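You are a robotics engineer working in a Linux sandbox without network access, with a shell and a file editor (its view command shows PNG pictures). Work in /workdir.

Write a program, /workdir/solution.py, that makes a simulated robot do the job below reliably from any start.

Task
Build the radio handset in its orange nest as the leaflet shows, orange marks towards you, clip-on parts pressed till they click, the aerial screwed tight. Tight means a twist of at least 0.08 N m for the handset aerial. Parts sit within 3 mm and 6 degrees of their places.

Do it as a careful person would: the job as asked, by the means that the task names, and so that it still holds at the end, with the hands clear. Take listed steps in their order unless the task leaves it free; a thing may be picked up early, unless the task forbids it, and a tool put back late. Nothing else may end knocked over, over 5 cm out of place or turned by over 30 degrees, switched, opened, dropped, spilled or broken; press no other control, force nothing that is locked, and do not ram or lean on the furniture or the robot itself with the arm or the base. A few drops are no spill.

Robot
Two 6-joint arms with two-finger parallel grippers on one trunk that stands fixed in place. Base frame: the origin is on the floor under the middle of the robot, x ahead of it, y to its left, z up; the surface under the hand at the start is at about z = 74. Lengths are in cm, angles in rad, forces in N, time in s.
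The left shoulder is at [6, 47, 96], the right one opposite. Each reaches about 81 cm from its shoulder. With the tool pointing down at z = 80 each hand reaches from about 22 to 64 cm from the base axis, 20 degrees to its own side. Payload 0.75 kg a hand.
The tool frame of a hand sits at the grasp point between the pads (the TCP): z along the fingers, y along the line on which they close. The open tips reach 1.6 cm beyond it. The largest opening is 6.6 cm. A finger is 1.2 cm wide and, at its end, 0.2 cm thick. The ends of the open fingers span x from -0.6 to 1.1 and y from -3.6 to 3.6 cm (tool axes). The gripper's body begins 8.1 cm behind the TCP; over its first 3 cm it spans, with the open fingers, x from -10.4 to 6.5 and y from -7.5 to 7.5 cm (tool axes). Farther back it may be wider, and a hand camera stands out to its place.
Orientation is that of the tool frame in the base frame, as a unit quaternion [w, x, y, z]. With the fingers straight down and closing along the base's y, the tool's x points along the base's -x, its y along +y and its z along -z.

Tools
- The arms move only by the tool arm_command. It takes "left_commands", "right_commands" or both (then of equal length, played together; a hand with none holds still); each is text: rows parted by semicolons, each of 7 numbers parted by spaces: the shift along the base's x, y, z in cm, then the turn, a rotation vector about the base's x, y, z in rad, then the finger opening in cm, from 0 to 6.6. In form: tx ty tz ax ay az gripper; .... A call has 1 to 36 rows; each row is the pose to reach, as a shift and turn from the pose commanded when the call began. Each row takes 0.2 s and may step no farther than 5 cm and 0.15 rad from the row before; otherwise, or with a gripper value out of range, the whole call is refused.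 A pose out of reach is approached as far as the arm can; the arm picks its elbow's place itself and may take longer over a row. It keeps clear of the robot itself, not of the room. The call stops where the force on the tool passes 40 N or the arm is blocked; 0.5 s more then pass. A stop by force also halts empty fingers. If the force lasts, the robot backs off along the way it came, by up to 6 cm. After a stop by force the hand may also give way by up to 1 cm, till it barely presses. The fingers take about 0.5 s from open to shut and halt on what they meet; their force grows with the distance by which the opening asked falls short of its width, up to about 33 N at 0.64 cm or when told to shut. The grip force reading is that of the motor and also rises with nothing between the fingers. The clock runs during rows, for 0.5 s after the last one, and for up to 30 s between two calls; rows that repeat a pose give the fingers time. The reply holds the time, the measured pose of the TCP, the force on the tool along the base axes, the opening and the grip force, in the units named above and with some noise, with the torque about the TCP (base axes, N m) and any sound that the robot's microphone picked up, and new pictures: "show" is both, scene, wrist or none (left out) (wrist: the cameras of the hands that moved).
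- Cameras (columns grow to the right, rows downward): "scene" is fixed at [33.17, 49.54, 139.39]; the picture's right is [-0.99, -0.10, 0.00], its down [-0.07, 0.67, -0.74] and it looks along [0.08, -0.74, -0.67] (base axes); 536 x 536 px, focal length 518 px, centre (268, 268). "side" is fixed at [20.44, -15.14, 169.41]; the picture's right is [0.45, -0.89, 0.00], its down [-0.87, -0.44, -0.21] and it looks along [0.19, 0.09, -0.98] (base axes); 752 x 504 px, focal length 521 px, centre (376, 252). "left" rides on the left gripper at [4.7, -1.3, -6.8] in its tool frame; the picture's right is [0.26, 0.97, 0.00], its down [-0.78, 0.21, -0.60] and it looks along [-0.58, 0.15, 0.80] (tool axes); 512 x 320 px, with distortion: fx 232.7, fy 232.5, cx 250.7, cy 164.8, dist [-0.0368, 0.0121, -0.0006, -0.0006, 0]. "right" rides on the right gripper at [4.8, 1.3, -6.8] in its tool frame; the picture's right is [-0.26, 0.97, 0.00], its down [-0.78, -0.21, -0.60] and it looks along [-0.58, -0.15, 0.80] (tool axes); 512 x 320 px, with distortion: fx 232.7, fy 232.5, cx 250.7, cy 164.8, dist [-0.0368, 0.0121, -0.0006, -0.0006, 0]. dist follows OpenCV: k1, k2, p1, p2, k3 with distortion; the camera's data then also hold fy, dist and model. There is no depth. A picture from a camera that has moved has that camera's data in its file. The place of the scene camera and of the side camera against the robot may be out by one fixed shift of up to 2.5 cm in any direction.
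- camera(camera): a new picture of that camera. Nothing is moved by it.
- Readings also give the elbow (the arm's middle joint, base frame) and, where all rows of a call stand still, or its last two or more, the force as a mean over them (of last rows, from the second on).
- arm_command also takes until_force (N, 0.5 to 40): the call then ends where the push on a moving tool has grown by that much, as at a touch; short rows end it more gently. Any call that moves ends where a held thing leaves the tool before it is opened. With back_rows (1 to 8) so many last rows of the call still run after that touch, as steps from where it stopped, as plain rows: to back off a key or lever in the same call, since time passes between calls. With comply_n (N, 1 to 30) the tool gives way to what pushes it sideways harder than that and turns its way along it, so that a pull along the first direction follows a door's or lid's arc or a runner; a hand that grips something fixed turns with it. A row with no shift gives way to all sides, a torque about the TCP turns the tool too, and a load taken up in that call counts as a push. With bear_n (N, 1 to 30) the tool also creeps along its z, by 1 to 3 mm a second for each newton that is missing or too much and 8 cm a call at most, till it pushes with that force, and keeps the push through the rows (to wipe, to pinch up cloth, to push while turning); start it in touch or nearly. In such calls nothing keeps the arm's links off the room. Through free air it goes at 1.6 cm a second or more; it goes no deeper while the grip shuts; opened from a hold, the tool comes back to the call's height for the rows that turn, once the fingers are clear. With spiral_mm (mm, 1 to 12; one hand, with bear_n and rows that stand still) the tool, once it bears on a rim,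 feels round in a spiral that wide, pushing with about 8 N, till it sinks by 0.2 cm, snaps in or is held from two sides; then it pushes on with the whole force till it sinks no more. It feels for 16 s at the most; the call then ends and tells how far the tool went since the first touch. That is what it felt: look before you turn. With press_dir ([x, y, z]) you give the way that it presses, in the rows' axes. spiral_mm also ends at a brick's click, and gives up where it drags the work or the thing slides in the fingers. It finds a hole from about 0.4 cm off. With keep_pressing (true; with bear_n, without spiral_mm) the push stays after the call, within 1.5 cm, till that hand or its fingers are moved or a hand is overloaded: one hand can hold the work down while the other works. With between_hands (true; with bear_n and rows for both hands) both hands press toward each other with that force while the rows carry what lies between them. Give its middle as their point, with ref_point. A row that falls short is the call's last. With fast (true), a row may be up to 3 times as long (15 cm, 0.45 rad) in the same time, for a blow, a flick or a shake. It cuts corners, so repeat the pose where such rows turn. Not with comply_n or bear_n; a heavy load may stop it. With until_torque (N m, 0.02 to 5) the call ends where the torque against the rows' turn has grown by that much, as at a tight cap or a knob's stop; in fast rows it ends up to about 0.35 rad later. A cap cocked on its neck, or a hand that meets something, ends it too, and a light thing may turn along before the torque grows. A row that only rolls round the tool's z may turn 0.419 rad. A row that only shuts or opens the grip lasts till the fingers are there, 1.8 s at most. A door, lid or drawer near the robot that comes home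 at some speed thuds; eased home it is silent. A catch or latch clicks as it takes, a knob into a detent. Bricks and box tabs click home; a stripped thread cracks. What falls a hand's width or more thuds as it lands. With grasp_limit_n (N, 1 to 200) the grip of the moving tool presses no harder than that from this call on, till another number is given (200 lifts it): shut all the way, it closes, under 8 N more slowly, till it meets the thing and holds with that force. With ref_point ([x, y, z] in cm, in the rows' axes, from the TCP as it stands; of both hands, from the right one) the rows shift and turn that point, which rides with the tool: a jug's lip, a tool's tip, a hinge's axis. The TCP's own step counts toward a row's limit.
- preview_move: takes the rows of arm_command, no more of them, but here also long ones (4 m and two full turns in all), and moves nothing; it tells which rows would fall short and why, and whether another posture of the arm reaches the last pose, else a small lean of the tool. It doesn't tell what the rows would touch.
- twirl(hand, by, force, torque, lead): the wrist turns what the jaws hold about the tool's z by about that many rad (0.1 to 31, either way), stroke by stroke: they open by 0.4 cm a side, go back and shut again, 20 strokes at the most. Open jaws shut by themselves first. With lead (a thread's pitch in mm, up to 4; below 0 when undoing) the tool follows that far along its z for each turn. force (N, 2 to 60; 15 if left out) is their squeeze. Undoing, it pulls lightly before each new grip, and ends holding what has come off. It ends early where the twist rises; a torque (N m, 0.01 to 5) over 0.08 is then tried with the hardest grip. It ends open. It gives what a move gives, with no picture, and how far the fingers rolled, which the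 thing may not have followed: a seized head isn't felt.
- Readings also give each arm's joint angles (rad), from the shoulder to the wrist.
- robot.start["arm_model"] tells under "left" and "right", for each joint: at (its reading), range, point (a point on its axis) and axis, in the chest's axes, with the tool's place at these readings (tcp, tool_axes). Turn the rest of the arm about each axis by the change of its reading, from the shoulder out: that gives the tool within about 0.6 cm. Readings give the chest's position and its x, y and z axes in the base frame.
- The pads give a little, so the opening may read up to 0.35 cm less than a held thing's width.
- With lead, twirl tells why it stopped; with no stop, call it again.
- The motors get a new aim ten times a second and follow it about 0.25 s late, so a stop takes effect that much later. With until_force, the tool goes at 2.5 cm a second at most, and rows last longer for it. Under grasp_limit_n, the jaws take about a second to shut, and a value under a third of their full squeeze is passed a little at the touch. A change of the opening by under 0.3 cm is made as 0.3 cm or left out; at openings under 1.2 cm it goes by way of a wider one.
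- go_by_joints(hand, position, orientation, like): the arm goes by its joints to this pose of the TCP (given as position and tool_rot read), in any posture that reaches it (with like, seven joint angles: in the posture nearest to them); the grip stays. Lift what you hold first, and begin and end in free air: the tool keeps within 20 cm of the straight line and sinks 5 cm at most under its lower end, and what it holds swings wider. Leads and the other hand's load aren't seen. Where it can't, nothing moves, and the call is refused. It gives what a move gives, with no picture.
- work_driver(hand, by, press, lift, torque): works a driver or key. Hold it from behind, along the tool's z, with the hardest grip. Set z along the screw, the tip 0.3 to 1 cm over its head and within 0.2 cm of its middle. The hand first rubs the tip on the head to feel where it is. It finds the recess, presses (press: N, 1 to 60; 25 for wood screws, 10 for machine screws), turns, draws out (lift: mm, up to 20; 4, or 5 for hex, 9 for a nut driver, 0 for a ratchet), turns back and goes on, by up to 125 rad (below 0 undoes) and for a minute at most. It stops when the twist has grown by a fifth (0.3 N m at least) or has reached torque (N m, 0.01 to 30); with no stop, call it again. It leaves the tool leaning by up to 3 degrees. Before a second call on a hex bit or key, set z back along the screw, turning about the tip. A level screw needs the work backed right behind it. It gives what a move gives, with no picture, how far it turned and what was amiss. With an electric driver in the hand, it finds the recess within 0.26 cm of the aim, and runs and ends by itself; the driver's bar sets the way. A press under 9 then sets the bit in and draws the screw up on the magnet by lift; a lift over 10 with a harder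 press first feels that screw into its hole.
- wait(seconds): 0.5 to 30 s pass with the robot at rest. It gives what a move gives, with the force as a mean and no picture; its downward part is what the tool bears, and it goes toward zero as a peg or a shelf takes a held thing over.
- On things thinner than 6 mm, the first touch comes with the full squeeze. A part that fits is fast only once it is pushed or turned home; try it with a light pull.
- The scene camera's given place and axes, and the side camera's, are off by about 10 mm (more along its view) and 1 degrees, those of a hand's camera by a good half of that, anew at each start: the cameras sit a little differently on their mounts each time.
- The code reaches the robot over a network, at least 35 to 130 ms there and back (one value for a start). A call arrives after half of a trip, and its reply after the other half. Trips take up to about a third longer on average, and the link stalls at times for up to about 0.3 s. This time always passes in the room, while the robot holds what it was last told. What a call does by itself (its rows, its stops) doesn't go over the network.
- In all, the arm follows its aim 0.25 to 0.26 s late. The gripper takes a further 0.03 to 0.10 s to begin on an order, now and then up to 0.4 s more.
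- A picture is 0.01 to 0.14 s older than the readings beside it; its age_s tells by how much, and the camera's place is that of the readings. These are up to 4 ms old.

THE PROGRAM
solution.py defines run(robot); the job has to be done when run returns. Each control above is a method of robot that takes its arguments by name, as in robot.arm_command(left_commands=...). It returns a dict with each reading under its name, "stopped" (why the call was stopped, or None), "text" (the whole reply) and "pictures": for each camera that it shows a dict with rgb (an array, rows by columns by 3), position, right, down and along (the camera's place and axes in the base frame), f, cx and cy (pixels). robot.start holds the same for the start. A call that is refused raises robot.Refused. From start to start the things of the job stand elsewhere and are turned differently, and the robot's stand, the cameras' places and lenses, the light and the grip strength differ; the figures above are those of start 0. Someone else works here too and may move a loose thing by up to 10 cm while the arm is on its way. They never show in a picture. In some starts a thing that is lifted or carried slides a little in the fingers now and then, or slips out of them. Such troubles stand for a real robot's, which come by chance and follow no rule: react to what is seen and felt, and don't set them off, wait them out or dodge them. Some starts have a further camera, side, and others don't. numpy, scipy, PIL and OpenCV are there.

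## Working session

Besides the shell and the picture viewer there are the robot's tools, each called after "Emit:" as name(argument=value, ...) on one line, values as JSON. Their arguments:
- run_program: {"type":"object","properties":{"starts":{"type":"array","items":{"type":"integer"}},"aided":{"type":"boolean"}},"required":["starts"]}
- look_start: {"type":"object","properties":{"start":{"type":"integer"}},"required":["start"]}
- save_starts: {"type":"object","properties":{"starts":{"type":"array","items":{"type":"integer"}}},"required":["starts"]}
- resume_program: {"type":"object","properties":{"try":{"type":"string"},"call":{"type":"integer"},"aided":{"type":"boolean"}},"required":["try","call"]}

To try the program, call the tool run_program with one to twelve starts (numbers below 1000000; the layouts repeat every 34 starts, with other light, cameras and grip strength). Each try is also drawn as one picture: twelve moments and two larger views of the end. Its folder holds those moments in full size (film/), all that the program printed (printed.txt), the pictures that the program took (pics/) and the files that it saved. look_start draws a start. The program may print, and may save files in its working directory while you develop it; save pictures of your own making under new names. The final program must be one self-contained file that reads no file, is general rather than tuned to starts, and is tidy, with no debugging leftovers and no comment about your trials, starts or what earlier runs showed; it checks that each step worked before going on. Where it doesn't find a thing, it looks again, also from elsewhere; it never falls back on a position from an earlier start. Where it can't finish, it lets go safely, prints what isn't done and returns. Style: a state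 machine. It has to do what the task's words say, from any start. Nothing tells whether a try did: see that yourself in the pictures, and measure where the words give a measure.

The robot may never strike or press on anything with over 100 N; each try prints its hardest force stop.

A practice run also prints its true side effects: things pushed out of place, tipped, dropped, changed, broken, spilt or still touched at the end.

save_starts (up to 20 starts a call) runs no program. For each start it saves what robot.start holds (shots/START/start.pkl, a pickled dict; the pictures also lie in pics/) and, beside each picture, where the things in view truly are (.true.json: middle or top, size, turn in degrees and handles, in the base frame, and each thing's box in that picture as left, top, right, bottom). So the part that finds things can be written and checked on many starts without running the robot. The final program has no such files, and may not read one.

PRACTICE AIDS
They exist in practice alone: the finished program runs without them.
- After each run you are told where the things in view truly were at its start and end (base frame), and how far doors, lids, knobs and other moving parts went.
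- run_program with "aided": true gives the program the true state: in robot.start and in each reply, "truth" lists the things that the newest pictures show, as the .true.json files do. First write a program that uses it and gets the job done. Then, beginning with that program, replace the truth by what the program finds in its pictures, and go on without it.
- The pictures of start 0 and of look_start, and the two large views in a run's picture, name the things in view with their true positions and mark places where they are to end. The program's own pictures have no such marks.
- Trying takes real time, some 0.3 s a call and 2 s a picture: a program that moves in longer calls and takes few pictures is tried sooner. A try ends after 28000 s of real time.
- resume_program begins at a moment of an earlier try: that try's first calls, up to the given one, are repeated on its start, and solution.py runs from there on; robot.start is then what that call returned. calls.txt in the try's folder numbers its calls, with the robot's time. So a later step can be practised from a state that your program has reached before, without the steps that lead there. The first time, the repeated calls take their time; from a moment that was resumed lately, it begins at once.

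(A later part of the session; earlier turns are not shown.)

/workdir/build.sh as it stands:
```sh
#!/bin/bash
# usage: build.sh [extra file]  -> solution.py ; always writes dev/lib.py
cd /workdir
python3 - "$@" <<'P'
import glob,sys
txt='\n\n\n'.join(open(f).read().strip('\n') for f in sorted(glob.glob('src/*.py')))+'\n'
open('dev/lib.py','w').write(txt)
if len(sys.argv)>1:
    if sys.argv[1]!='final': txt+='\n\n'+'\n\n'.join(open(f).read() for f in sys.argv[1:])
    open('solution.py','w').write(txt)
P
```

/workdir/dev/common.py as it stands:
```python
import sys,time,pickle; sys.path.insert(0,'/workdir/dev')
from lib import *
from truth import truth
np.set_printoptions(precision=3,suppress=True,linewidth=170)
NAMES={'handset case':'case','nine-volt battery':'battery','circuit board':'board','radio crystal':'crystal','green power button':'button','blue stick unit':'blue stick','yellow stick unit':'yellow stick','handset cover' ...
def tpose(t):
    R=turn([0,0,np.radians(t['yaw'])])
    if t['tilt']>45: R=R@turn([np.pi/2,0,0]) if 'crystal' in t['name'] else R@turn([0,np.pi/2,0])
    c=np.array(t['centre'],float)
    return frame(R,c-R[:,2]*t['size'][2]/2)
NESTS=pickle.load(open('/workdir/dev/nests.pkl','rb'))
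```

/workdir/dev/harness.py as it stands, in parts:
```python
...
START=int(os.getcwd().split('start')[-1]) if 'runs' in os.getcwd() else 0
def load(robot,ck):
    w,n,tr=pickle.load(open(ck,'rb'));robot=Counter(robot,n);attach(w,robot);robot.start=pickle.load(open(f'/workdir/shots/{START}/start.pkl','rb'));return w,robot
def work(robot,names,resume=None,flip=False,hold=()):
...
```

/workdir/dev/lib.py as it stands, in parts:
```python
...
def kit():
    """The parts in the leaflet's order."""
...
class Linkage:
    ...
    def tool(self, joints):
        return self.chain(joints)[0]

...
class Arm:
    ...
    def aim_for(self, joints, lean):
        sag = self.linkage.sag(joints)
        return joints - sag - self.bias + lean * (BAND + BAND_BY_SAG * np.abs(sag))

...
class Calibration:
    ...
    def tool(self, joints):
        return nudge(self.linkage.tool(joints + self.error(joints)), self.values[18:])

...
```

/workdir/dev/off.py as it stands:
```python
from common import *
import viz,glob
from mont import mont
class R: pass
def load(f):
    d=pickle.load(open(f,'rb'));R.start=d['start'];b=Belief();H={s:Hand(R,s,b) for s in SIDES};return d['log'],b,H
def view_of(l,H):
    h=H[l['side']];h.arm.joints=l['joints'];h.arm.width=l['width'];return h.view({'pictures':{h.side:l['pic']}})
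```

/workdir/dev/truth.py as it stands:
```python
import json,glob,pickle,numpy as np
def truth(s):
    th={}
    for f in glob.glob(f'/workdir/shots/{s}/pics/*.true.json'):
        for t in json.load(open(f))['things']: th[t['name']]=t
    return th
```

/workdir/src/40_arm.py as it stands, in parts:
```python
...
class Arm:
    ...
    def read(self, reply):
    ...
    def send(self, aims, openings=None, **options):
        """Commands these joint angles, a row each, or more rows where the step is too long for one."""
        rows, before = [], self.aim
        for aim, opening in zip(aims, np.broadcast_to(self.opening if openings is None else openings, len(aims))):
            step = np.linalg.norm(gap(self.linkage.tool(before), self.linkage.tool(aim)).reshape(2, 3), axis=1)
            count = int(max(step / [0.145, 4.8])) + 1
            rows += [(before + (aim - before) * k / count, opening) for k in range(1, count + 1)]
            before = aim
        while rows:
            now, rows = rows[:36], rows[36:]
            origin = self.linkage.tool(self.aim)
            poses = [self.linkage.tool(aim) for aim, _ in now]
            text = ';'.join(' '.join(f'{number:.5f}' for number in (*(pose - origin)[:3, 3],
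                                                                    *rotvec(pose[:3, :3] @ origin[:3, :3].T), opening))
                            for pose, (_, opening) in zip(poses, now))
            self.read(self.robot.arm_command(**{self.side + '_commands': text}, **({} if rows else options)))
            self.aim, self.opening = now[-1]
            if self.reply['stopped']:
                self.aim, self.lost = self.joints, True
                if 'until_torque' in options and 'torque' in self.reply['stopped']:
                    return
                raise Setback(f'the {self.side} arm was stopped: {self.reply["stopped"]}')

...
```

```bash
cd /workdir; cat src/70_work.py; cat dev/harness.py; cat solution.py; cat dev/nt.sh
```

```text
# ---------------------------------------------------------------- taking parts up and fitting them


def note(*words):
    print(*words)


def bell(offset, spread):
    return np.exp(-0.5 * (offset / spread) ** 2) / spread


class Seeker:
    """Where to set a part down next, given where it has been blocked and how the arm tends to miss."""

    SPAN = np.linspace(-0.4, 0.4, 41)
    PLACES = np.stack(np.meshgrid(SPAN, SPAN), -1)

    def __init__(self, doubt):
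        far = np.linalg.norm(self.PLACES, axis=-1)
        self.chances = bell(far, doubt) + 0.15 * bell(far, 2.5 * doubt)
        self.drift, self.wanted = np.zeros(2), np.zeros(2)

    def aim(self):
        self.wanted = self.PLACES.reshape(-1, 2)[cv2.GaussianBlur(self.chances, (0, 0), 2.2).argmax()]
        return self.wanted - self.drift

    def landed(self, place):
        self.drift += 0.5 * np.clip(place - self.wanted, -0.2, 0.2)

    def blocked(self, place):
        self.chances *= 1 - 0.85 * np.exp(-(np.linalg.norm(self.PLACES - place, axis=-1) / 0.08) ** 4)


class Worker:
    """What the hands can do with a part."""

    def __init__(self, robot):
        self.belief = Belief()
        self.scene = Scene(self.belief)
        self.hands = {side: Hand(robot, side, self.belief) for side in SIDES}
        self.parked = set()
        self.grasps = {}
        self.pad_gives = []

    def use(self, side):
        """One hand, with the other out of its way."""
        for other in set(SIDES) - {side} - self.parked:
            hand = self.hands[other]
            if self.scene.nest.known:
                hand.travel(hand.parking, self.scene.relief())
            else:
                hand.swing(hand.joints_for(hand.parking))
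        self.parked = set(SIDES) - {side}
        return self.hands[side]

    def planner(self, part):
        if part not in self.grasps:
            self.grasps[part] = grasps_of(part)
        return Planner(part, self.grasps[part], self.hands)

    def see(self, view, part):
        """Takes a view in; gives the merit of the part's match."""
        before = part.local
        merits = self.scene.take_in(view)
        note('   see', ' '.join(f'{body.name}:{merit:.2f}' for body, merit in merits.items() if merit is not None), '|', gap(before, part.local).round(2))
        return merits.get(part) or 0.0

    def pick(self, part, move):
        hand = self.use(move.side)
        view = hand.travel(part.pose @ move.reach @ shift(z=-STANDOFF), self.scene.relief(), move.opening, look=True)
        if self.see(view, part) < 0.4:
            raise Setback(f'the {part.name} is not where it was')
        goal = part.pose @ move.reach
        hand.glide(goal @ shift(z=-0.7), 1.2)
        hand.learn(goal @ shift(z=-0.7))
        hand.glide(goal, hand.SLOW)
        hand.settle(goal, 0.15, tries=2)
        note('   miss', hand.miss(goal).round(2))
        hand.grip(0.0, move.grasp.squeeze)
        note('   width', hand.arm.width, 'of', move.grasp.width, 'miss', hand.miss(goal).round(2), hand.arm.reply[hand.side + '_gripper_force'])
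        if not -0.45 < hand.arm.width - move.grasp.width < 0.2:
            raise Setback(f'the fingers did not close on the {part.name}')
        pose = nudge(hand.pose, gap(hand.pose, goal) * [0, 1, 0, 1, 0, 1]) @ inverse(move.grasp.pose)
        self.scene.put(part, hand, pose, np.zeros((6, 6)))
        hand.load = part
        self.may_have_slid(hand, 1.0)
        self.see(hand.glide(raised(hand.pose, 1.5), look=True), part)
        note('   width', hand.arm.width)

    def may_have_slid(self, hand, amount):
        part = hand.load
        pads = apply(inverse(part.local), [PAD_X, 0, 1])
        self.belief.loosen(part, amount ** 2 * spreads(part.local, np.eye(3), (0.015, 0.035, 0.015), (0.15, 0.03, 0.12), pads))

    def tool_for(self, hand, target, like):
        """The tool pose, nearest to like, at which the load lies at the target."""
        part = hand.load
        tools = target @ turns_of(part, 360 if part.symmetry == ROUND else None) @ inverse(part.local)
        return tools[np.einsum('nij,ij->n', tools[:, :3, :3], like[:3, :3]).argmax()]

    def let_go(self, hand, play):
        hand.arm.lean = np.zeros(6)
        hand.arm.send([hand.arm.aim_for(hand.arm.joints, 0)])
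        hand.grip(min(WIDEST, hand.arm.width + 0.2 + 2 * play))
        hand.load = None

    def put_down(self, hand, move):
        part = hand.load
        view = hand.travel(raised(self.tool_for(hand, move.target, move.drop), 1.5), self.scene.relief(), look=True)
        self.may_have_slid(hand, 0.5)
        self.see(view, part)
        goal = self.tool_for(hand, move.target, move.drop)
        hand.glide(raised(goal, -0.15), hand.SLOW)
        note('   miss', hand.miss(goal).round(2))
        pose = part.pose
        self.let_go(hand, PLAY)
        self.scene.lay(part, pose)
        self.see(hand.glide(hand.pose @ shift(z=-STANDOFF), look=True), part)

    def hover(self, hand, goal):
        """The lowest pose over the goal in which hand and load are well clear of all things."""
        return raised(goal, max(0, 1.1 - self.scene.relief().headroom(goal[None], hand.points(), 0.8)[0]))

    def vantage(self, hand, goal):
        """A pose near the goal from which the camera sees the load's host, and the load against a ground that is unlike it."""
        part, view = hand.load, hand.blank()
        host, across = self.scene.named[part.host], unit(goal[:3, 1] * [1, 1, 0])
        held = visible_edges(view, part.shape, view.sees(part)).points
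        choices = []
        for x, y in ((0, 0), (0, 4), (0, -4), (0, 6), (0, -6), (3, 0), (-3, 0), (5, 0), (-5, 0)):
            pose = self.hover(hand, shift(*(y * across + x * np.cross(Z, across))) @ goal)
            camera = pose @ hand.calibration.mount
            back = inverse(camera)
            screens = [(body.shape, back @ (pose @ body.local if body is part else body.pose))
                       for body in self.scene.others(view, host) if body is part or getattr(body, 'fitted', False)]
            worth = min(len(visible_edges(view, host.shape, back @ host.pose, screens).index), 200)
            if part.name == 'button' and len(held):
                eye, points = apply(inverse(host.pose), camera[:3, 3]), apply(inverse(host.pose) @ pose @ part.local, held)
                worth -= 150 * host.shape.hides(eye, eye + 4 * (points - eye)).mean()
            choices.append((worth - 8 * np.linalg.norm((pose - goal)[:3, 3]) - 20 * strain(hand.calibration.joints_for(pose)), pose))
        return max(choices, key=lambda choice: choice[0])[1]

    def line_up(self, hand, move):
        """Looks at the load and its host, and brings the load to just over its seat."""
        part = hand.load

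        def above():
            return raised(self.tool_for(hand, self.scene.seat_of(part), move.drop), part.entry + 0.85)

        spot = self.vantage(hand, above())
        note('   vantage', (spot - above())[:3, 3].round(1))
        view = hand.travel(spot, self.scene.relief(), look=True)
        self.may_have_slid(hand, 0.6)
        self.see(view, part)
        hover = self.hover(hand, above())
        if np.linalg.norm((hover - hand.pose)[:2, 3]) > 1:
            top = max(hover[2, 3], hand.pose[2, 3])
            way = line(hand.pose, raised(hover, top - hover[2, 3]), 8) + line(raised(hover, top - hover[2, 3]), hover, 4)
            self.see(hand.run(hand.joints_along(way), 1.5, look=True), part)
        if hand.miss(above())[2] > 1:
            hand.glide(self.hover(hand, above()))
            hand.glide(above(), 0.8)
        return raised(above(), -part.entry - 0.85)

    def peck(self, hand, goal, seeker):
        """Sets the load down lightly at the most promising place; gives how far from its seat it rests."""
        part = hand.load
        foot = part.local[:3, 3]
        hand.land(shift(*seeker.aim()) @ raised(goal, part.entry - 0.15), 1.0)
        first = hand.miss(goal, foot)
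        seeker.landed(first[:2])
        if first[2] > part.entry + 0.6:
            raise Setback(f'the {part.name} is held up well over its seat')
        hand.press(hand.pose, foot, 10)
        note('   peck', seeker.wanted.round(2), first.round(2), hand.miss(goal, foot).round(2), hand.arm.force, hand.arm.sounds, hand.arm.width)
        return hand.miss(goal, foot)

    def seek(self, hand, move):
        """Tries place after place till the load sinks in and, if it can be pressed hard enough, clicks."""
        part = hand.load
        foot = part.local[:3, 3]
        hand.arm.sounds.clear()
        for doubt, pecks in ((0.05, 7), (0.08, 14)):
            goal, seeker, highest = self.line_up(hand, move), Seeker(doubt), -np.inf
            if move.grasp.squeeze < 50:
                hand.grip(0.0)
            for _ in range(pecks):
                miss = self.peck(hand, goal, seeker)
                highest = max(highest, min(miss[2], part.entry + 0.3))
                sunk = miss[2] < max(0.75 * part.entry, highest - 0.2)
                if part.joint == 'loose' and sunk and (miss[2] < 0.12 or np.linalg.norm(miss[:2]) < 0.15):
                    return goal
                if part.joint == 'thread' and sunk:
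                    return goal
                if part.joint == 'clip' and (sunk or hand.arm.sounds):
                    if self.clip(hand, goal, foot, (16, 22, 28)) or hand.miss(goal, foot)[2] < -0.1:
                        return goal
                seeker.blocked(miss[:2])
        raise Setback(f'the {part.name} does not go in')

    def clip(self, hand, goal, point, forces):
        """Presses ever harder till a click is heard."""
        for force in forces:
            if hand.arm.sounds or hand.miss(goal, point)[2] < -0.35:
                break
            hand.press(hand.pose, point, force)
            note('   press', force, hand.miss(goal, point).round(2), hand.arm.force, hand.arm.sounds)
        return bool(hand.arm.sounds)

    def sweep(self, hand, pose, axis):
        """The turns of the tool about the axis between which a stroke is to run, clockwise from above."""
        angles = np.linspace(-2, 2, 41)
        tools = np.array([spun(pose, angle, axis) for angle in angles])
        joints = hand.calibration.joints_for(tools, hand.arm.joints)
        cost = strain(joints) + 3 * np.maximum(0, 1.15 - joints[:, 2]) ** 2 + 0.01 * np.abs(angles)
        cost[np.abs(joints - np.unwrap(joints, axis=0) - (joints - np.unwrap(joints, axis=0))[20]).max(axis=1) > 1] = np.inf
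        relief = self.scene.relief()
        for points, (margin, least, _) in zip(gripper_points(hand.arm.width, hand.arm.width + 0.9), CLEARANCES):
            cost[relief.headroom(tools, points, margin) < least] += 10
        low = high = 20
        while high - low < 14 and min(cost[low - 1], cost[high + 1]) < max(cost[20] + 1, 2 if high - low > 6 else 9):
            low, high = (low - 1, high) if cost[low - 1] <= cost[high + 1] else (low, high + 1)
        return angles[high], angles[low]

    def screw(self, hand):
        """Turns the load stroke by stroke till the twist has stopped two strokes running; gives by how much it went round."""
        part, arm = hand.load, hand.arm
        pose, foot = hand.pose, part.local[:3, 3]
        axis, opening = apply(pose, foot), arm.width + 0.85
        first, last = self.sweep(hand, pose, axis)
        note('   sweep', first, last)
        start, turned, balked, lift = 0.0, 0.0, False, 0.15
        while turned < 32:
            before = hand.pose
            arm.send(hand.orbit(pose, axis, start, last, 7.0), 0.0, grasp_limit_n=13, until_torque=0.13)
            went = -rotvec(hand.pose[:3, :3] @ before[:3, :3].T)[2]
            turned += went
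            note('   stroke', round(went, 2), round(turned, 1), hand.miss(pose, foot).round(2), arm.force, arm.reply[hand.side + '_ft_torque'], arm.reply['stopped'], arm.sounds)
            if arm.reply['stopped'] and balked and went < 0.5:
                return turned
            balked = bool(arm.reply['stopped'])
            still, back = arm.aim_for(arm.joints, 0), hand.orbit(raised(pose, lift), axis, start - went, first)
            arm.send([still, still, *back, back[-1], back[-1]], [0.0] + [opening] * (len(back) + 2) + [0.0], grasp_limit_n=13)
            note('   back', hand.miss(pose, foot).round(2), arm.width)
            if abs(arm.width - opening + 0.85) > 0.3:
                raise Setback(f'the fingers lost the {part.name}')
            start, lift = first, np.clip(lift - 0.6 * hand.miss(pose, foot)[2], -0.3, 0.6)
        raise Setback(f'the {part.name} turns without getting tight')

    def leave(self, hand):
        """Lets go of the load where it is, and looks at it from a little higher."""
        part, pose = hand.load, self.tool_like(hand.load)
        spread = (0.005, 0.04) if hand.arm.sounds else (0.03, 0.15)
        self.let_go(hand, SEAT_PLAY)
        self.scene.put(part, self.scene.nest, pose, spreads(pose, np.eye(3), *spread))
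        merit = self.see(hand.glide(raised(hand.pose, 3.0), look=True), part)
        if hand.arm.lost:
            hand.arm.regain()
        note('   seated off', gap(self.tool_like(part), part.pose).round(2))
        return merit

    def push(self, hand, part, spot):
        """Presses a spot of the part down with the shut fingers."""
        relief, place = self.scene.relief(without=part), apply(part.pose, spot)
        tools = np.array([frame(turn(yaw * Z) @ turn(tilt * Y) @ DOWN) for yaw in np.radians(np.arange(0, 360, 15))
                          for tilt in np.radians(np.arange(-40, 41, 8))])
        tips = np.c_[PAD_X - 0.45 * np.sign(tools[:, 2, 0]), 0 * tools[:, 2, 0], TIP + 0 * tools[:, 2, 0]]
        tools[:, :3, 3] = place - np.einsum('nij,nj->ni', tools[:, :3, :3], tips)
        joints = hand.calibration.joints_for(tools, hand.arm.joints)
        cost = strain(joints) + 6 * np.maximum(0, 1.15 - joints[:, 2]) ** 2 + 3 * tools[:, 2, 0] ** 2 + 0.3 * np.abs(joints - hand.arm.joints).max(axis=1)
        for points, (margin, least, _) in zip(gripper_points(0, 0), CLEARANCES):
            cost += np.where(relief.headroom(tools, points, margin + 0.1) > least, 0, np.inf)
        goal, tip = tools[cost.argmin()], tips[cost.argmin()]
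        note('   push', cost.min().round(1), np.degrees(np.arcsin(goal[2, 0])).round())
        hand.travel(raised(goal, 2.0), self.scene.relief(), 0.0)
        hand.land(goal, 1.0)
        note('   landed', hand.miss(goal, tip).round(2))
        clicked = self.clip(hand, goal, tip, (12, 19, 26, 32))
        hand.glide(raised(hand.pose, 2.0))
        return clicked

    def fit(self, hand, move):
        part = hand.load
        self.seek(hand, move)
        if part.joint == 'thread':
            self.screw(hand)
        clicked = part.joint != 'clip' or bool(hand.arm.sounds)
        self.leave(hand)
        if not clicked:
            top = {'cover': (-1.6, 0.4, COVER_TOP), 'board': (-1, -0.3, BOARD_TOP)}.get(part.name, (0, 0, part.shape.hull[:, 2].max()))
            self.push(hand, part, top)
        part.fitted = True

    def tool_like(self, part):
        seats = self.scene.seat_of(part) @ turns_of(part, 360 if part.symmetry == ROUND else None)
        return seats[np.einsum('nij,ij->n', seats[:, :3, :3], part.pose[:3, :3]).argmax()]
import sys,os; sys.path.insert(0,'/workdir/dev')
from common import *
import lib,traceback,viz
LOG=[]
def _note(*w):
    with open('notes.txt','a') as f: print(*w,file=f)
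lib.note=note=_note
class Counter:
    def __init__(s,robot,n=0): s._r=robot;s.n=n;s.start=robot.start;s.Refused=robot.Refused;s.truth={};s.t=0;s.grab(robot.start)
    def grab(s,r):
        s.t=r.get('t',s.t)
        for t in r.get('truth') or []:
            if t['name'] in NAMES: s.truth[NAMES[t['name']]]=t
    def __getattr__(s,k):
        f=getattr(s._r,k)
        def g(**a):
            r=f(**a);s.n+=1;s.grab(r)
            with open('replies.txt','a') as f_: print('#',s.n,k,{x:y for x,y in a.items() if 'commands' not in x},[x for x in r if not x.startswith(('left','right','chest'))],'\n'+'\n'.join(l for l in r['text'].split('\n') if not l.startswith(('left_','right_','chest','truth'))),file=f_)
            if r.get('stopped'): note('   STOP',r['stopped'])
            return r
        return g
def attach(w,robot):
    for h in w.hands.values(): h.robot=h.arm.robot=robot
def checkpoint(w,robot,tag):
    attach(w,None);g=w.grasps;w.grasps={}
    pickle.dump((w,robot.n,robot.truth),open(f'ck_{tag}.pkl','wb'));attach(w,robot);w.grasps=g;note(f'CHECKPOINT {tag} call {robot.n} t {robot.t}')
_take=Scene.take_in;NV=[0]
def take_in(self,view):
    pri={b.name:view.sees(b) for b in self.others(view,None)}
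    m=_take(self,view);NV[0]+=1
    pic=view.hand.arm.reply.get('pictures',{}).get(view.hand.side)
    pickle.dump(dict(joints=view.joints,pic=view.picture,side=view.hand.side,mount=view.hand.calibration.mount,width=view.width,cam=view.pose,prior=pri,post={b.name:view.sees(b) for b in self.others(view,None)},merits={b.name:x for b,x in m.items()},held=view.hand.load and view.hand.load.name),open('v%03d.pkl'%NV[0],'wb'))
    note('   [v%03d]'%NV[0]);return m
Scene.take_in=take_in
_init=HandView.__init__
def init(self,picture,hand): _init(self,picture,hand);self.picture=picture
HandView.__init__=init
def aided_survey(w,robot):
    sc=w.scene;views=[]
    for h in w.hands.values(): h.arm.regain()
    for s in ('left','right'):
        h=w.use(s);k=SIDES[s]
        for e,az in (((-3,5,29),-90),((0,12,26),0),((-16,9,25),180)):
            N=sc.nest.pose[:3,3] if sc.nest.known else np.array([46,0,74.])
            v=h.swing(h.joints_for(h.aimed(N+np.multiply(e,[1,k,1]),N,np.radians(az)*k)),look=True)
            note('nest',sc.take_in(v).get(sc.nest) if sc.nest.known else sc.find_nest(v))
    T={NAMES[n]:t for n,t in truth(START).items() if n in NAMES};off=sc.nest.pose[:3,3]-[*NESTS[START][:2],74]
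    for p in sc.parts: sc.lay(p,shift(*off)@tpose(T[p.name]),.4,.05)
def inspect(w,part):
    sc=w.scene;c=part.middle;h=w.use('left' if c[1]>0 else 'right');k=SIDES[h.side];best=None
    for az in np.radians(np.arange(0,360,30)):
        T=h.aimed(c+14*unit(Z+.25*unit((h.arm.linkage.shoulder-c)*[1,1,0])),c,az);q=h.calibration.joints_for(T);cost=strain(q)+.2*np.abs(q-h.arm.joints).max()
        if sc.relief().headroom(T[None],h.points(6.6),1.0)[0]>1 and (best is None or cost<best[0]): best=cost,T
    v=h.travel(best[1],sc.relief(),6.6,look=True);sc.take_in(v)
    seed=apply(part.pose,TELLS[part.name][3]);part.local=None
    r=sc.scan(v,part,seed,part.rests[:1]);note('inspect',[(round(float(e[1]),2),(v.pose@e[0].pose)[:3,2].round(2)) for e in r])
    sc.lay(part,v.pose@r[0][0].pose);sc.take_in(v)
START=int(os.getcwd().split('start')[-1]) if 'runs' in os.getcwd() else 0
def load(robot,ck):
    w,n,tr=pickle.load(open(ck,'rb'));robot=Counter(robot,n);attach(w,robot);robot.start=pickle.load(open(f'/workdir/shots/{START}/start.pkl','rb'));return w,robot
def work(robot,names,resume=None,flip=False,hold=()):
    if resume:
        w,n,tr=pickle.load(open(resume,'rb'));robot=Counter(robot,n);attach(w,robot);robot.start=pickle.load(open(f'/workdir/shots/{START}/start.pkl','rb'))
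    else:
        robot=Counter(robot);w=Worker(robot);aided_survey(w,robot);checkpoint(w,robot,'survey')
    sc=w.scene
    try:
        for n in names:
            p=sc.named[n];note('====',n,'t',robot.t)
            if n=='crystal':
                if flip: p.local=p.local@shift(z=.7)@frame(UPSIDE_DOWN)@shift(z=-.7)
            elif abs(p.pose[2,2])<.5: inspect(w,p)
            for k in range(4):
                ch=w.planner(p).chain(p.pose,sc.seat_of(p),sc.relief(without=p))
                tl=lambda T:int(np.degrees(np.arcsin(T[2,0])))
                note('plan',[(m.side,tl(p.pose@m.reach) if m is ch[0] else '',tl(m.drop),round(float(m.cost),1),apply(m.grasp.pose,[PAD_X,0,TIP]).round(1)) for m in ch])
                w.pick(p,ch[0]);h=w.hands[ch[0].side]
                if len(ch)==1: break
                w.put_down(h,ch[0])
            checkpoint(w,robot,n.replace(' ','')+'_held');pickle.dump(ch[0],open('move_%s.pkl'%n.replace(' ',''),'wb'))
            w.move=ch[0]
            if n in hold: break
            w.fit(h,ch[0]);t=robot.truth.get(n);note('   truth',t and (t['centre'],t['yaw'],t['tilt']))
            checkpoint(w,robot,n.replace(' ',''))
    except Exception: note(traceback.format_exc());w.failed=True
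    return w,robot
import sys; sys.path.insert(0,'/workdir/dev')
from harness import *
def run(robot):
    d='/workdir/runs/026_start13/'
    w,robot=load(robot,d+'ck_aerial_above.pkl');m=pickle.load(open(d+'move_aerial.pkl','rb'));h=w.hands[m.side];a=h.arm;a.sounds.clear()
    for g in w.hands.values(): g.arm.lost=False
    try:
        sc=w.scene;p=sc.named['aerial'];goal=w.tool_for(h,sc.seat_of(p),m.drop);foot=p.local[:3,3]
        w.peck(h,goal,Seeker(.05));w.screw(h);w.leave(h);p.fitted=True;note([robot.truth[n]['centre'] for n in ('case','aerial')]);checkpoint(w,robot,'aerial')
        p=sc.named['lens'];ch=w.planner(p).chain(p.pose,sc.seat_of(p),sc.relief(without=p));m=ch[0];note(len(ch),m.side,m.grasp.pose,m.cost)
        w.pick(p,m);w.fit(w.hands[m.side],m);note(robot.truth['lens'])
    except Exception: note(traceback.format_exc())
#!/bin/bash
# nt.sh RUN_START from-pattern
sed -n "/$2/,\$p" /workdir/runs/$1/notes.txt | tr '\n' '\r' | sed 's/\]\r   see/]/g' | tr '\r' '\n' | grep -v '^    \|File "\|Traceback' | cut -c1-170
```

```bash
cd /workdir; ls dev runs
```

```text
dev:
__pycache__
a1.py
a2.py
a3.py
a4.py
base0.py
c1.py
c2.py
c3.py
c4.py
c5.py
common.py
crop.py
d1.py
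d2.py
eng0.py
f1.py
f2.py
f3.py
harness.py
k1.py
k2.py
kin.py
lay.py
leaf.py
lib.py
m1.py
m2.py
m3.pkl
m3.py
m4.pkl
m4.py
m5.py
mont.py
nests.pkl
nests.py
nests2.py
nt.sh
off.py
p1.py
p2.py
p3.py
ph.py
q1.py
replay.py
s1.py
show.py
t1.py
t2.py
truth.py
viz.py
z1.py
z2.py

runs:
003_start1
004_start1
005_start21
006_start21
007_start1
007_start21
008_start1
008_start2
008_start3
008_start4
009_start1
010_start1
011_start1
012_start1
013_start23
014_start0
014_start10
014_start13
014_start16
014_start21
014_start24
014_start28
014_start3
014_start30
014_start32
014_start5
014_start8
015_start21
016_start1
016_start21
017_start21
018_start21
019_start21
020_start21
021_start21
022_start21
023_start13
023_start33
024_start13
024_start17
024_start25
024_start33
025_start13
026_start13
027_start13
028_start13
029_start13
```

View /workdir/start0/pics/000_scene.png

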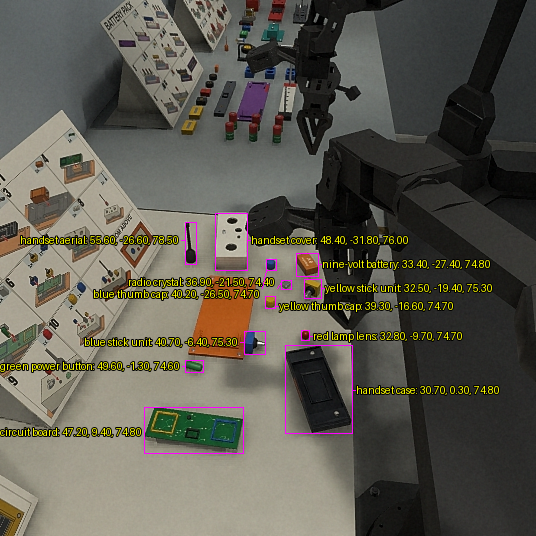

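```bash
cd /workdir; cat runs/029_start13/notes.txt | cut -c1-260; cat dev/common.py; cat dev/lay.py; cat dev/p3.py; cat dev/c5.py
```

```text
   peck [0. 0.] [ 0.08 -0.08  0.82] [-0.07 -0.08  0.44] [-2.  -1.4  4.2] [] 1.87
   sweep 0.10000000000000009 -1.2999999999999998
   stroke 1.29 1.3 [ 0.08  0.13 -0.11] [-4.6 -7.3  5.9] [0.16, 0.01, 0.13] None []
   back [-0.17 -0.09 -0.27] 1.94
   stroke 1.39 2.7 [-0.04  0.34 -0.29] [-5.5 -5.7  4.9] [0.16, -0.14, 0.14] None []
   back [-0.09  0.05 -0.1 ] 1.93
   stroke 1.39 4.1 [ 0.01  0.3  -0.14] [-5.7 -5.7  5.8] [0.13, -0.12, 0.18] None []
   back [-0.06 -0.01  0.01] 1.89
   stroke 1.38 5.5 [ 0.03  0.25 -0.02] [-1.7 -1.   6.5] [0.03, -0.02, 0.14] None []
   back [-0.15 -0.06  0.02] 1.91
   stroke 1.39 6.8 [ 0.    0.34 -0.01] [-5.3 -5.2  6.4] [0.07, -0.06, 0.12] None []
   back [-0.05 -0.04 -0.15] 1.93
   stroke 1.39 8.2 [ 0.03  0.27 -0.16] [-4.7 -6.5  4.8] [0.2, -0.11, 0.16] None []
   back [-0.06 -0.02  0.01] 1.94
   stroke 1.39 9.6 [ 0.05  0.25 -0.07] [-2.8 -3.6  4.8] [0.01, 0.02, 0.13] None []
   back [-0.11 -0.06  0.05] 1.91
   stroke 1.39 11.0 [0.01 0.3  0.05] [-2.3 -2.7  5.2] [-0.01, -0.03, 0.14] None []
   back [-0.19 -0.06  0.03] 1.91
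   stroke 1.38 12.4 [0.01 0.38 0.03] [-5.7 -4.6  6.5] [0.21, -0.2, 0.17] None []
   back [-0.13  0.   -0.01] 1.93
   stroke 1.39 13.8 [-0.    0.35 -0.01] [-5.  -5.6  5.9] [0.23, -0.23, 0.14] None []
   back [-0.08 -0.01  0.04] 1.94
   stroke 1.39 15.2 [ 0.02  0.29 -0.  ] [-2.2 -1.6  6. ] [0.01, -0.07, 0.2] None []
   back [-0.12 -0.06  0.04] 1.91
   stroke 1.39 16.6 [ 0.06  0.28 -0.01] [1.3 1.2 7.3] [-0.08, 0.06, 0.11] None []
   back [-0.12  0.05 -0.03] 1.91
   stroke 1.39 18.0 [-0.03  0.3  -0.05] [-2.8 -4.5  6.2] [-0.07, 0.0, 0.14] None []
   back [-0.08 -0.02  0.  ] 1.91
   STOP stopped in row 11 (right hand): the torque grew by the amount asked; the commanded pose is now the measured one
   stroke 1.38 19.3 [-0.11  0.47 -0.15] [-4.2 -5.   0.6] [0.09, -0.07, -0.08] stopped in row 11 (right hand): the torque grew by the amount asked; the commanded pose is now the measured one []
   back [0.43 0.22 1.86] 0.52
Traceback (most recent call last):
  File "solution.py", line 9, in run
    w.peck(h,goal,Seeker(.05));w.screw(h);w.leave(h);p.fitted=True;note([robot.truth[n]['centre'] for n in ('case','aerial')]);checkpoint(w,robot,'aerial')
                               ~~~~~~~^^^
  File "/workdir/dev/lib.py", line 1791, in screw
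    raise Setback(f'the fingers lost the {part.name}')
lib.Setback: the fingers lost the aerial

import sys,time,pickle; sys.path.insert(0,'/workdir/dev')
from lib import *
from truth import truth
np.set_printoptions(precision=3,suppress=True,linewidth=170)
NAMES={'handset case':'case','nine-volt battery':'battery','circuit board':'board','radio crystal':'crystal','green power button':'button','blue stick unit':'blue stick','yellow stick unit':'yellow stick','handset cover':'cover','handset aerial':'aerial','red lamp lens':'lens','blue thumb cap':'blue cap','yellow thumb cap':'yellow cap'}
def tpose(t):
    R=turn([0,0,np.radians(t['yaw'])])
    if t['tilt']>45: R=R@turn([np.pi/2,0,0]) if 'crystal' in t['name'] else R@turn([0,np.pi/2,0])
    c=np.array(t['centre'],float)
    return frame(R,c-R[:,2]*t['size'][2]/2)
NESTS=pickle.load(open('/workdir/dev/nests.pkl','rb'))
from truth import *
ab={'handset case':'case','nine-volt battery':'bat','circuit board':'brd','radio crystal':'xtl','green power button':'btn','blue stick unit':'bst','yellow stick unit':'yst','handset cover':'cov','handset aerial':'aer','red lamp lens':'len','blue thumb cap':'bcp','yellow thumb cap':'ycp','handset leaflet':'leaf'}
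if __name__=='__main__':
  for s in range(34):
    T=truth(s)
    print(s,' '.join('%s %d,%d,%d'%(a,*T[n]['centre'][:2],T[n]['yaw']) if a in('case','cov','brd','leaf') else '%s %d,%d'%(a,*T[n]['centre'][:2]) for n,a in ab.items() if n in T))
from common import *
class B:
    L={s:Linkage(s,(0,0,96)) for s in SIDES}
    def rough_joints(self,side,tools): return self.L[side].solve(tools)
parts=kit()
NS=nest_shape()
def stops_for(part,relief,nest):
    free=cv2.distanceTransform((relief.heights<74.05).astype('u1'),cv2.DIST_L2,5)*relief.CELL
    xs,ys=np.meshgrid(*[relief.CORNER[k]+relief.CELL*np.arange(relief.CELLS[k]) for k in (0,1)],indexing='ij')
    rad=np.linalg.norm(part.shape.hull-part.shape.centre,axis=1).max();out=[]
    for hx,hy in ((32,0),(35,14),(35,-14)):
        cost=np.hypot(xs-hx,ys-hy)+4*np.maximum(0,rad+3-free)+100*(xs<30)
        i=np.unravel_index(cost.argmin(),cost.shape);pl=np.array([xs[i],ys[i],74])
        for R in part.rests:
            n=24 if R is not UPRIGHT and R is not UPSIDE_DOWN else max(1,24//part.symmetry)
            for k in range(n):
                P=part.resting(turn(2*np.pi*k/24*Z)@R,pl)
                pts=apply(P,np.vstack([part.shape.table[::8,:3]]));c=relief.cells(pts)
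                if free[c[:,0],c[:,1]].min()>0.8: out.append(P)
    return out
tot=0
s=1;T=truth(s);nx,ny,nyaw=NESTS[s];N=frame(turn(np.radians(nyaw)*Z),(nx,ny,74))
for k,v in NAMES.items(): [p for p in parts if p.name==v][0].pose=tpose(T[k])
for p in parts[:4]: p.pose=N@p.seat
p=parts[4];G=grasps_of(p);R=Relief(74.);R.add(NS,N)
for o in parts:
    if o is not p: R.add(o.shape,o.pose)
st=stops_for(p,R,N);P=Planner(p,G,B(),R,st)
a=P.rate(p.pose)[0];b=P.rate(N@p.seat,True)[0]
for k in np.flatnonzero(np.isfinite(a).any(0)):
    if abs(G[k].pose[2,2])>.6: print(G[k].pose[:3,2],apply(G[k].pose,[PAD_X,0,TIP]),a[:,k],b[:,k])
print(len(st),[np.isfinite(P.stop(k)[0]).sum() for k in range(0,len(st),6)])
ks=[k for k,g in enumerate(G) if abs(abs(g.pose[2,2])-.707)<.01 and g.width<1.35 and g.width>1 and g.pose[2,2]<0]
for k in ks: print(G[k].pose[:3,2],apply(G[k].pose,[PAD_X,0,TIP]),b[:,k],min(P.stop(j)[0][:,k].min() for j in range(24)))
print(st[0])
from off import *
res=sum([pickle.load(open(f'../tmp/c4_{k}.pkl','rb')) for k in (0,1)],[])
for p in kit():
    R_=[r for r in res if r['name']==p.name];good=lambda r:np.linalg.norm(r['err'][:2])<1.5
    ss=sorted({r['s'] for r in res})
    bt=[max([r['merit'] for r in R_ if r['s']==s and good(r)],default=0) for s in ss];bf=[max([r['merit'] for r in R_ if r['s']==s and not good(r)],default=0) for s in ss]
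    print('%-12s'%p.name,len(R_),'T',' '.join('%2d'%(99*x) for x in bt),' F',' '.join('%2d'%(99*x) for x in bf))
print(ss)
```

```bash
cd /workdir/dev; export OPENBLAS_NUM_THREADS=1; tail -30 ../runs/029_start13/replies.txt | cut -c1-400; tail -5 ../runs/029_start13/calls.txt | cut -c1-600; cat > /tmp/a.py <<'E'
import sys; sys.path.insert(0,'/workdir/dev')
from common import *
import lib
w,n,tr=pickle.load(open('/workdir/runs/026_start13/ck_aerial_above.pkl','rb'))
h=w.hands['right'];a=h.arm
q=a.joints;print(q,a.linkage.tool(a.aim_for(q,0))[:3,3]-a.linkage.tool(q)[:3,3],a.bias)
E
python3 /tmp/a.py
```

```text
t: 331.7
right joints allow a turn about the tool's z of: [4.189, -1.745]
# 118 arm_command {'grasp_limit_n': 13} ['stopped', 'text', 't', 'truth', 'pictures'] 
t: 336.0
right joints allow a turn about the tool's z of: [5.585, -0.349]
# 119 arm_command {'grasp_limit_n': 13, 'until_torque': 0.13} ['stopped', 'text', 't', 'truth', 'pictures'] 
t: 340.5
right joints allow a turn about the tool's z of: [4.189, -1.745]
# 120 arm_command {'grasp_limit_n': 13} ['stopped', 'text', 't', 'truth', 'pictures'] 
t: 344.9
right joints allow a turn about the tool's z of: [5.585, -0.349]
# 121 arm_command {'grasp_limit_n': 13, 'until_torque': 0.13} ['stopped', 'text', 't', 'truth', 'pictures'] 
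t: 350.7
right joints allow a turn about the tool's z of: [4.189, -1.745]
# 122 arm_command {'grasp_limit_n': 13} ['stopped', 'text', 't', 'truth', 'pictures'] 
t: 354.8
right joints allow a turn about the tool's z of: [5.585, -0.349]
# 123 arm_command {'grasp_limit_n': 13, 'until_torque': 0.13} ['stopped', 'text', 't', 'truth', 'pictures'] 
t: 360.0
right joints allow a turn about the tool's z of: [4.189, -1.745]
# 124 arm_command {'grasp_limit_n': 13} ['stopped', 'text', 't', 'truth', 'pictures'] 
t: 364.5
right joints allow a turn about the tool's z of: [5.585, -0.349]
# 125 arm_command {'grasp_limit_n': 13, 'until_torque': 0.13} ['stopped', 'text', 't', 'stopped in row 11 (right hand)', 'truth', 'pictures'] 
t: 369.8
right joints allow a turn about the tool's z of: [4.189, -1.745]
stopped in row 11 (right hand): the torque grew by the amount asked; the commanded pose is now the measured one
# 126 arm_command {'grasp_limit_n': 13} ['stopped', 'text', 't', 'truth', 'pictures'] 
t: 374.8
right joints allow a turn about the tool's z of: [5.585, -0.349]
122 354.8 s arm_command
123 360.0 s arm_command
124 364.5 s arm_command
125 369.8 s arm_command
126 374.8 s arm_command
[ 0.842  0.787  1.136 -0.07   1.222 -2.527] [0.365 0.401 1.456] [ 0.    -0.     0.    -0.001 -0.001 -0.   ]
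```

```bash
cd /workdir; python3 - <<'E'
import re
p='src/40_arm.py';s=open(p).read()
s=s.replace("self.aim, self.lost = self.joints, True","self.aim, self.lost = self.aim_for(self.joints, 0), True")
open(p,'w').write(s)
E
./build.sh; cat > solution.py <<'E'
import sys; sys.path.insert(0,'/workdir/dev')
from harness import *
def run(robot):
    work(robot,[p.name for p in kit()],flip=START in (17,25,0))
E
python3 dev/lay.py | sed -n '1,3p;14p;18p;26p;34p'; python3 -c "
import pickle;N=pickle.load(open('dev/nests.pkl','rb'));print({k:tuple(round(float(x)) for x in N[k][:2]) for k in range(34)})"
```

```text
0 case 30,0,110 bat 33,-27 brd 47,9,-2 xtl 36,-21 btn 49,-1 bst 40,-6 yst 32,-19 cov 48,-31,-82 aer 55,-26 len 32,-9 bcp 40,-26 ycp 39,-16
1 case 34,0,-108 bat 45,-33 brd 45,15,-108 xtl 38,-17 btn 36,-12 bst 30,-29 yst 37,-29 cov 58,-9,-88 aer 51,-24 len 57,3 bcp 56,-20 ycp 52,-11 leaf 76,-6,-98
2 case 40,9,-109 bat 42,-10 brd 54,34,-80 xtl 59,-11 btn 34,-5 bst 39,-2 yst 50,-16 cov 63,13,-80 aer 66,-7 len 55,21 bcp 63,-14 ycp 34,20
13 case 27,13,-82 bat 38,-31 brd 40,15,177 xtl 49,-27 btn 25,-1 bst 54,-18 yst 32,-12 cov 34,-22,-164 aer 49,-22 len 30,0 bcp 23,-21 ycp 31,-30 leaf 72,-3,-100
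17 case 29,-14,10 bat 37,-22 brd 47,7,-11 xtl 26,5 btn 30,19 bst 36,-30 yst 46,-25 cov 52,-6,-98 aer 54,-19 len 36,11 bcp 30,-30 ycp 26,-22 leaf 70,0,-91
25 case 28,-11,-14 bat 38,-28 brd 43,9,172 xtl 55,-23 btn 33,19 bst 54,3 yst 56,-3 cov 53,-36,-91 aer 49,-14 len 27,16 bcp 54,-12 ycp 47,-30 leaf 72,-13,-93
33 case 31,-9,-80 bat 35,-25 brd 55,12,120 xtl 51,-25 btn 33,1 bst 28,6 yst 58,-26 cov 50,-11,-96 aer 57,-11 len 31,12 bcp 39,6 ycp 27,-20
{0: (47, -13), 1: (47, -8), 2: (52, 7), 3: (52, 7), 4: (47, 7), 5: (52, 2), 6: (47, 2), 7: (42, -3), 8: (47, 5), 9: (47, -3), 10: (52, -3), 11: (47, -8), 12: (47, -8), 13: (42, -8), 14: (47, 2), 15: (47, -8), 16: (47, 7), 17: (42, -8), 18: (47, -3), 19: (47, 7), 20: (52, 7), 21: (42, -3), 22: (52, 7), 23: (51, 2), 24: (47, -8), 25: (42, -8), 26: (47, -3), 27: (52, 2), 28: (52, -8), 29: (47, -13), 30: (47, 7), 31: (47, -3), 32: (47, -13), 33: (42, -8)}
```

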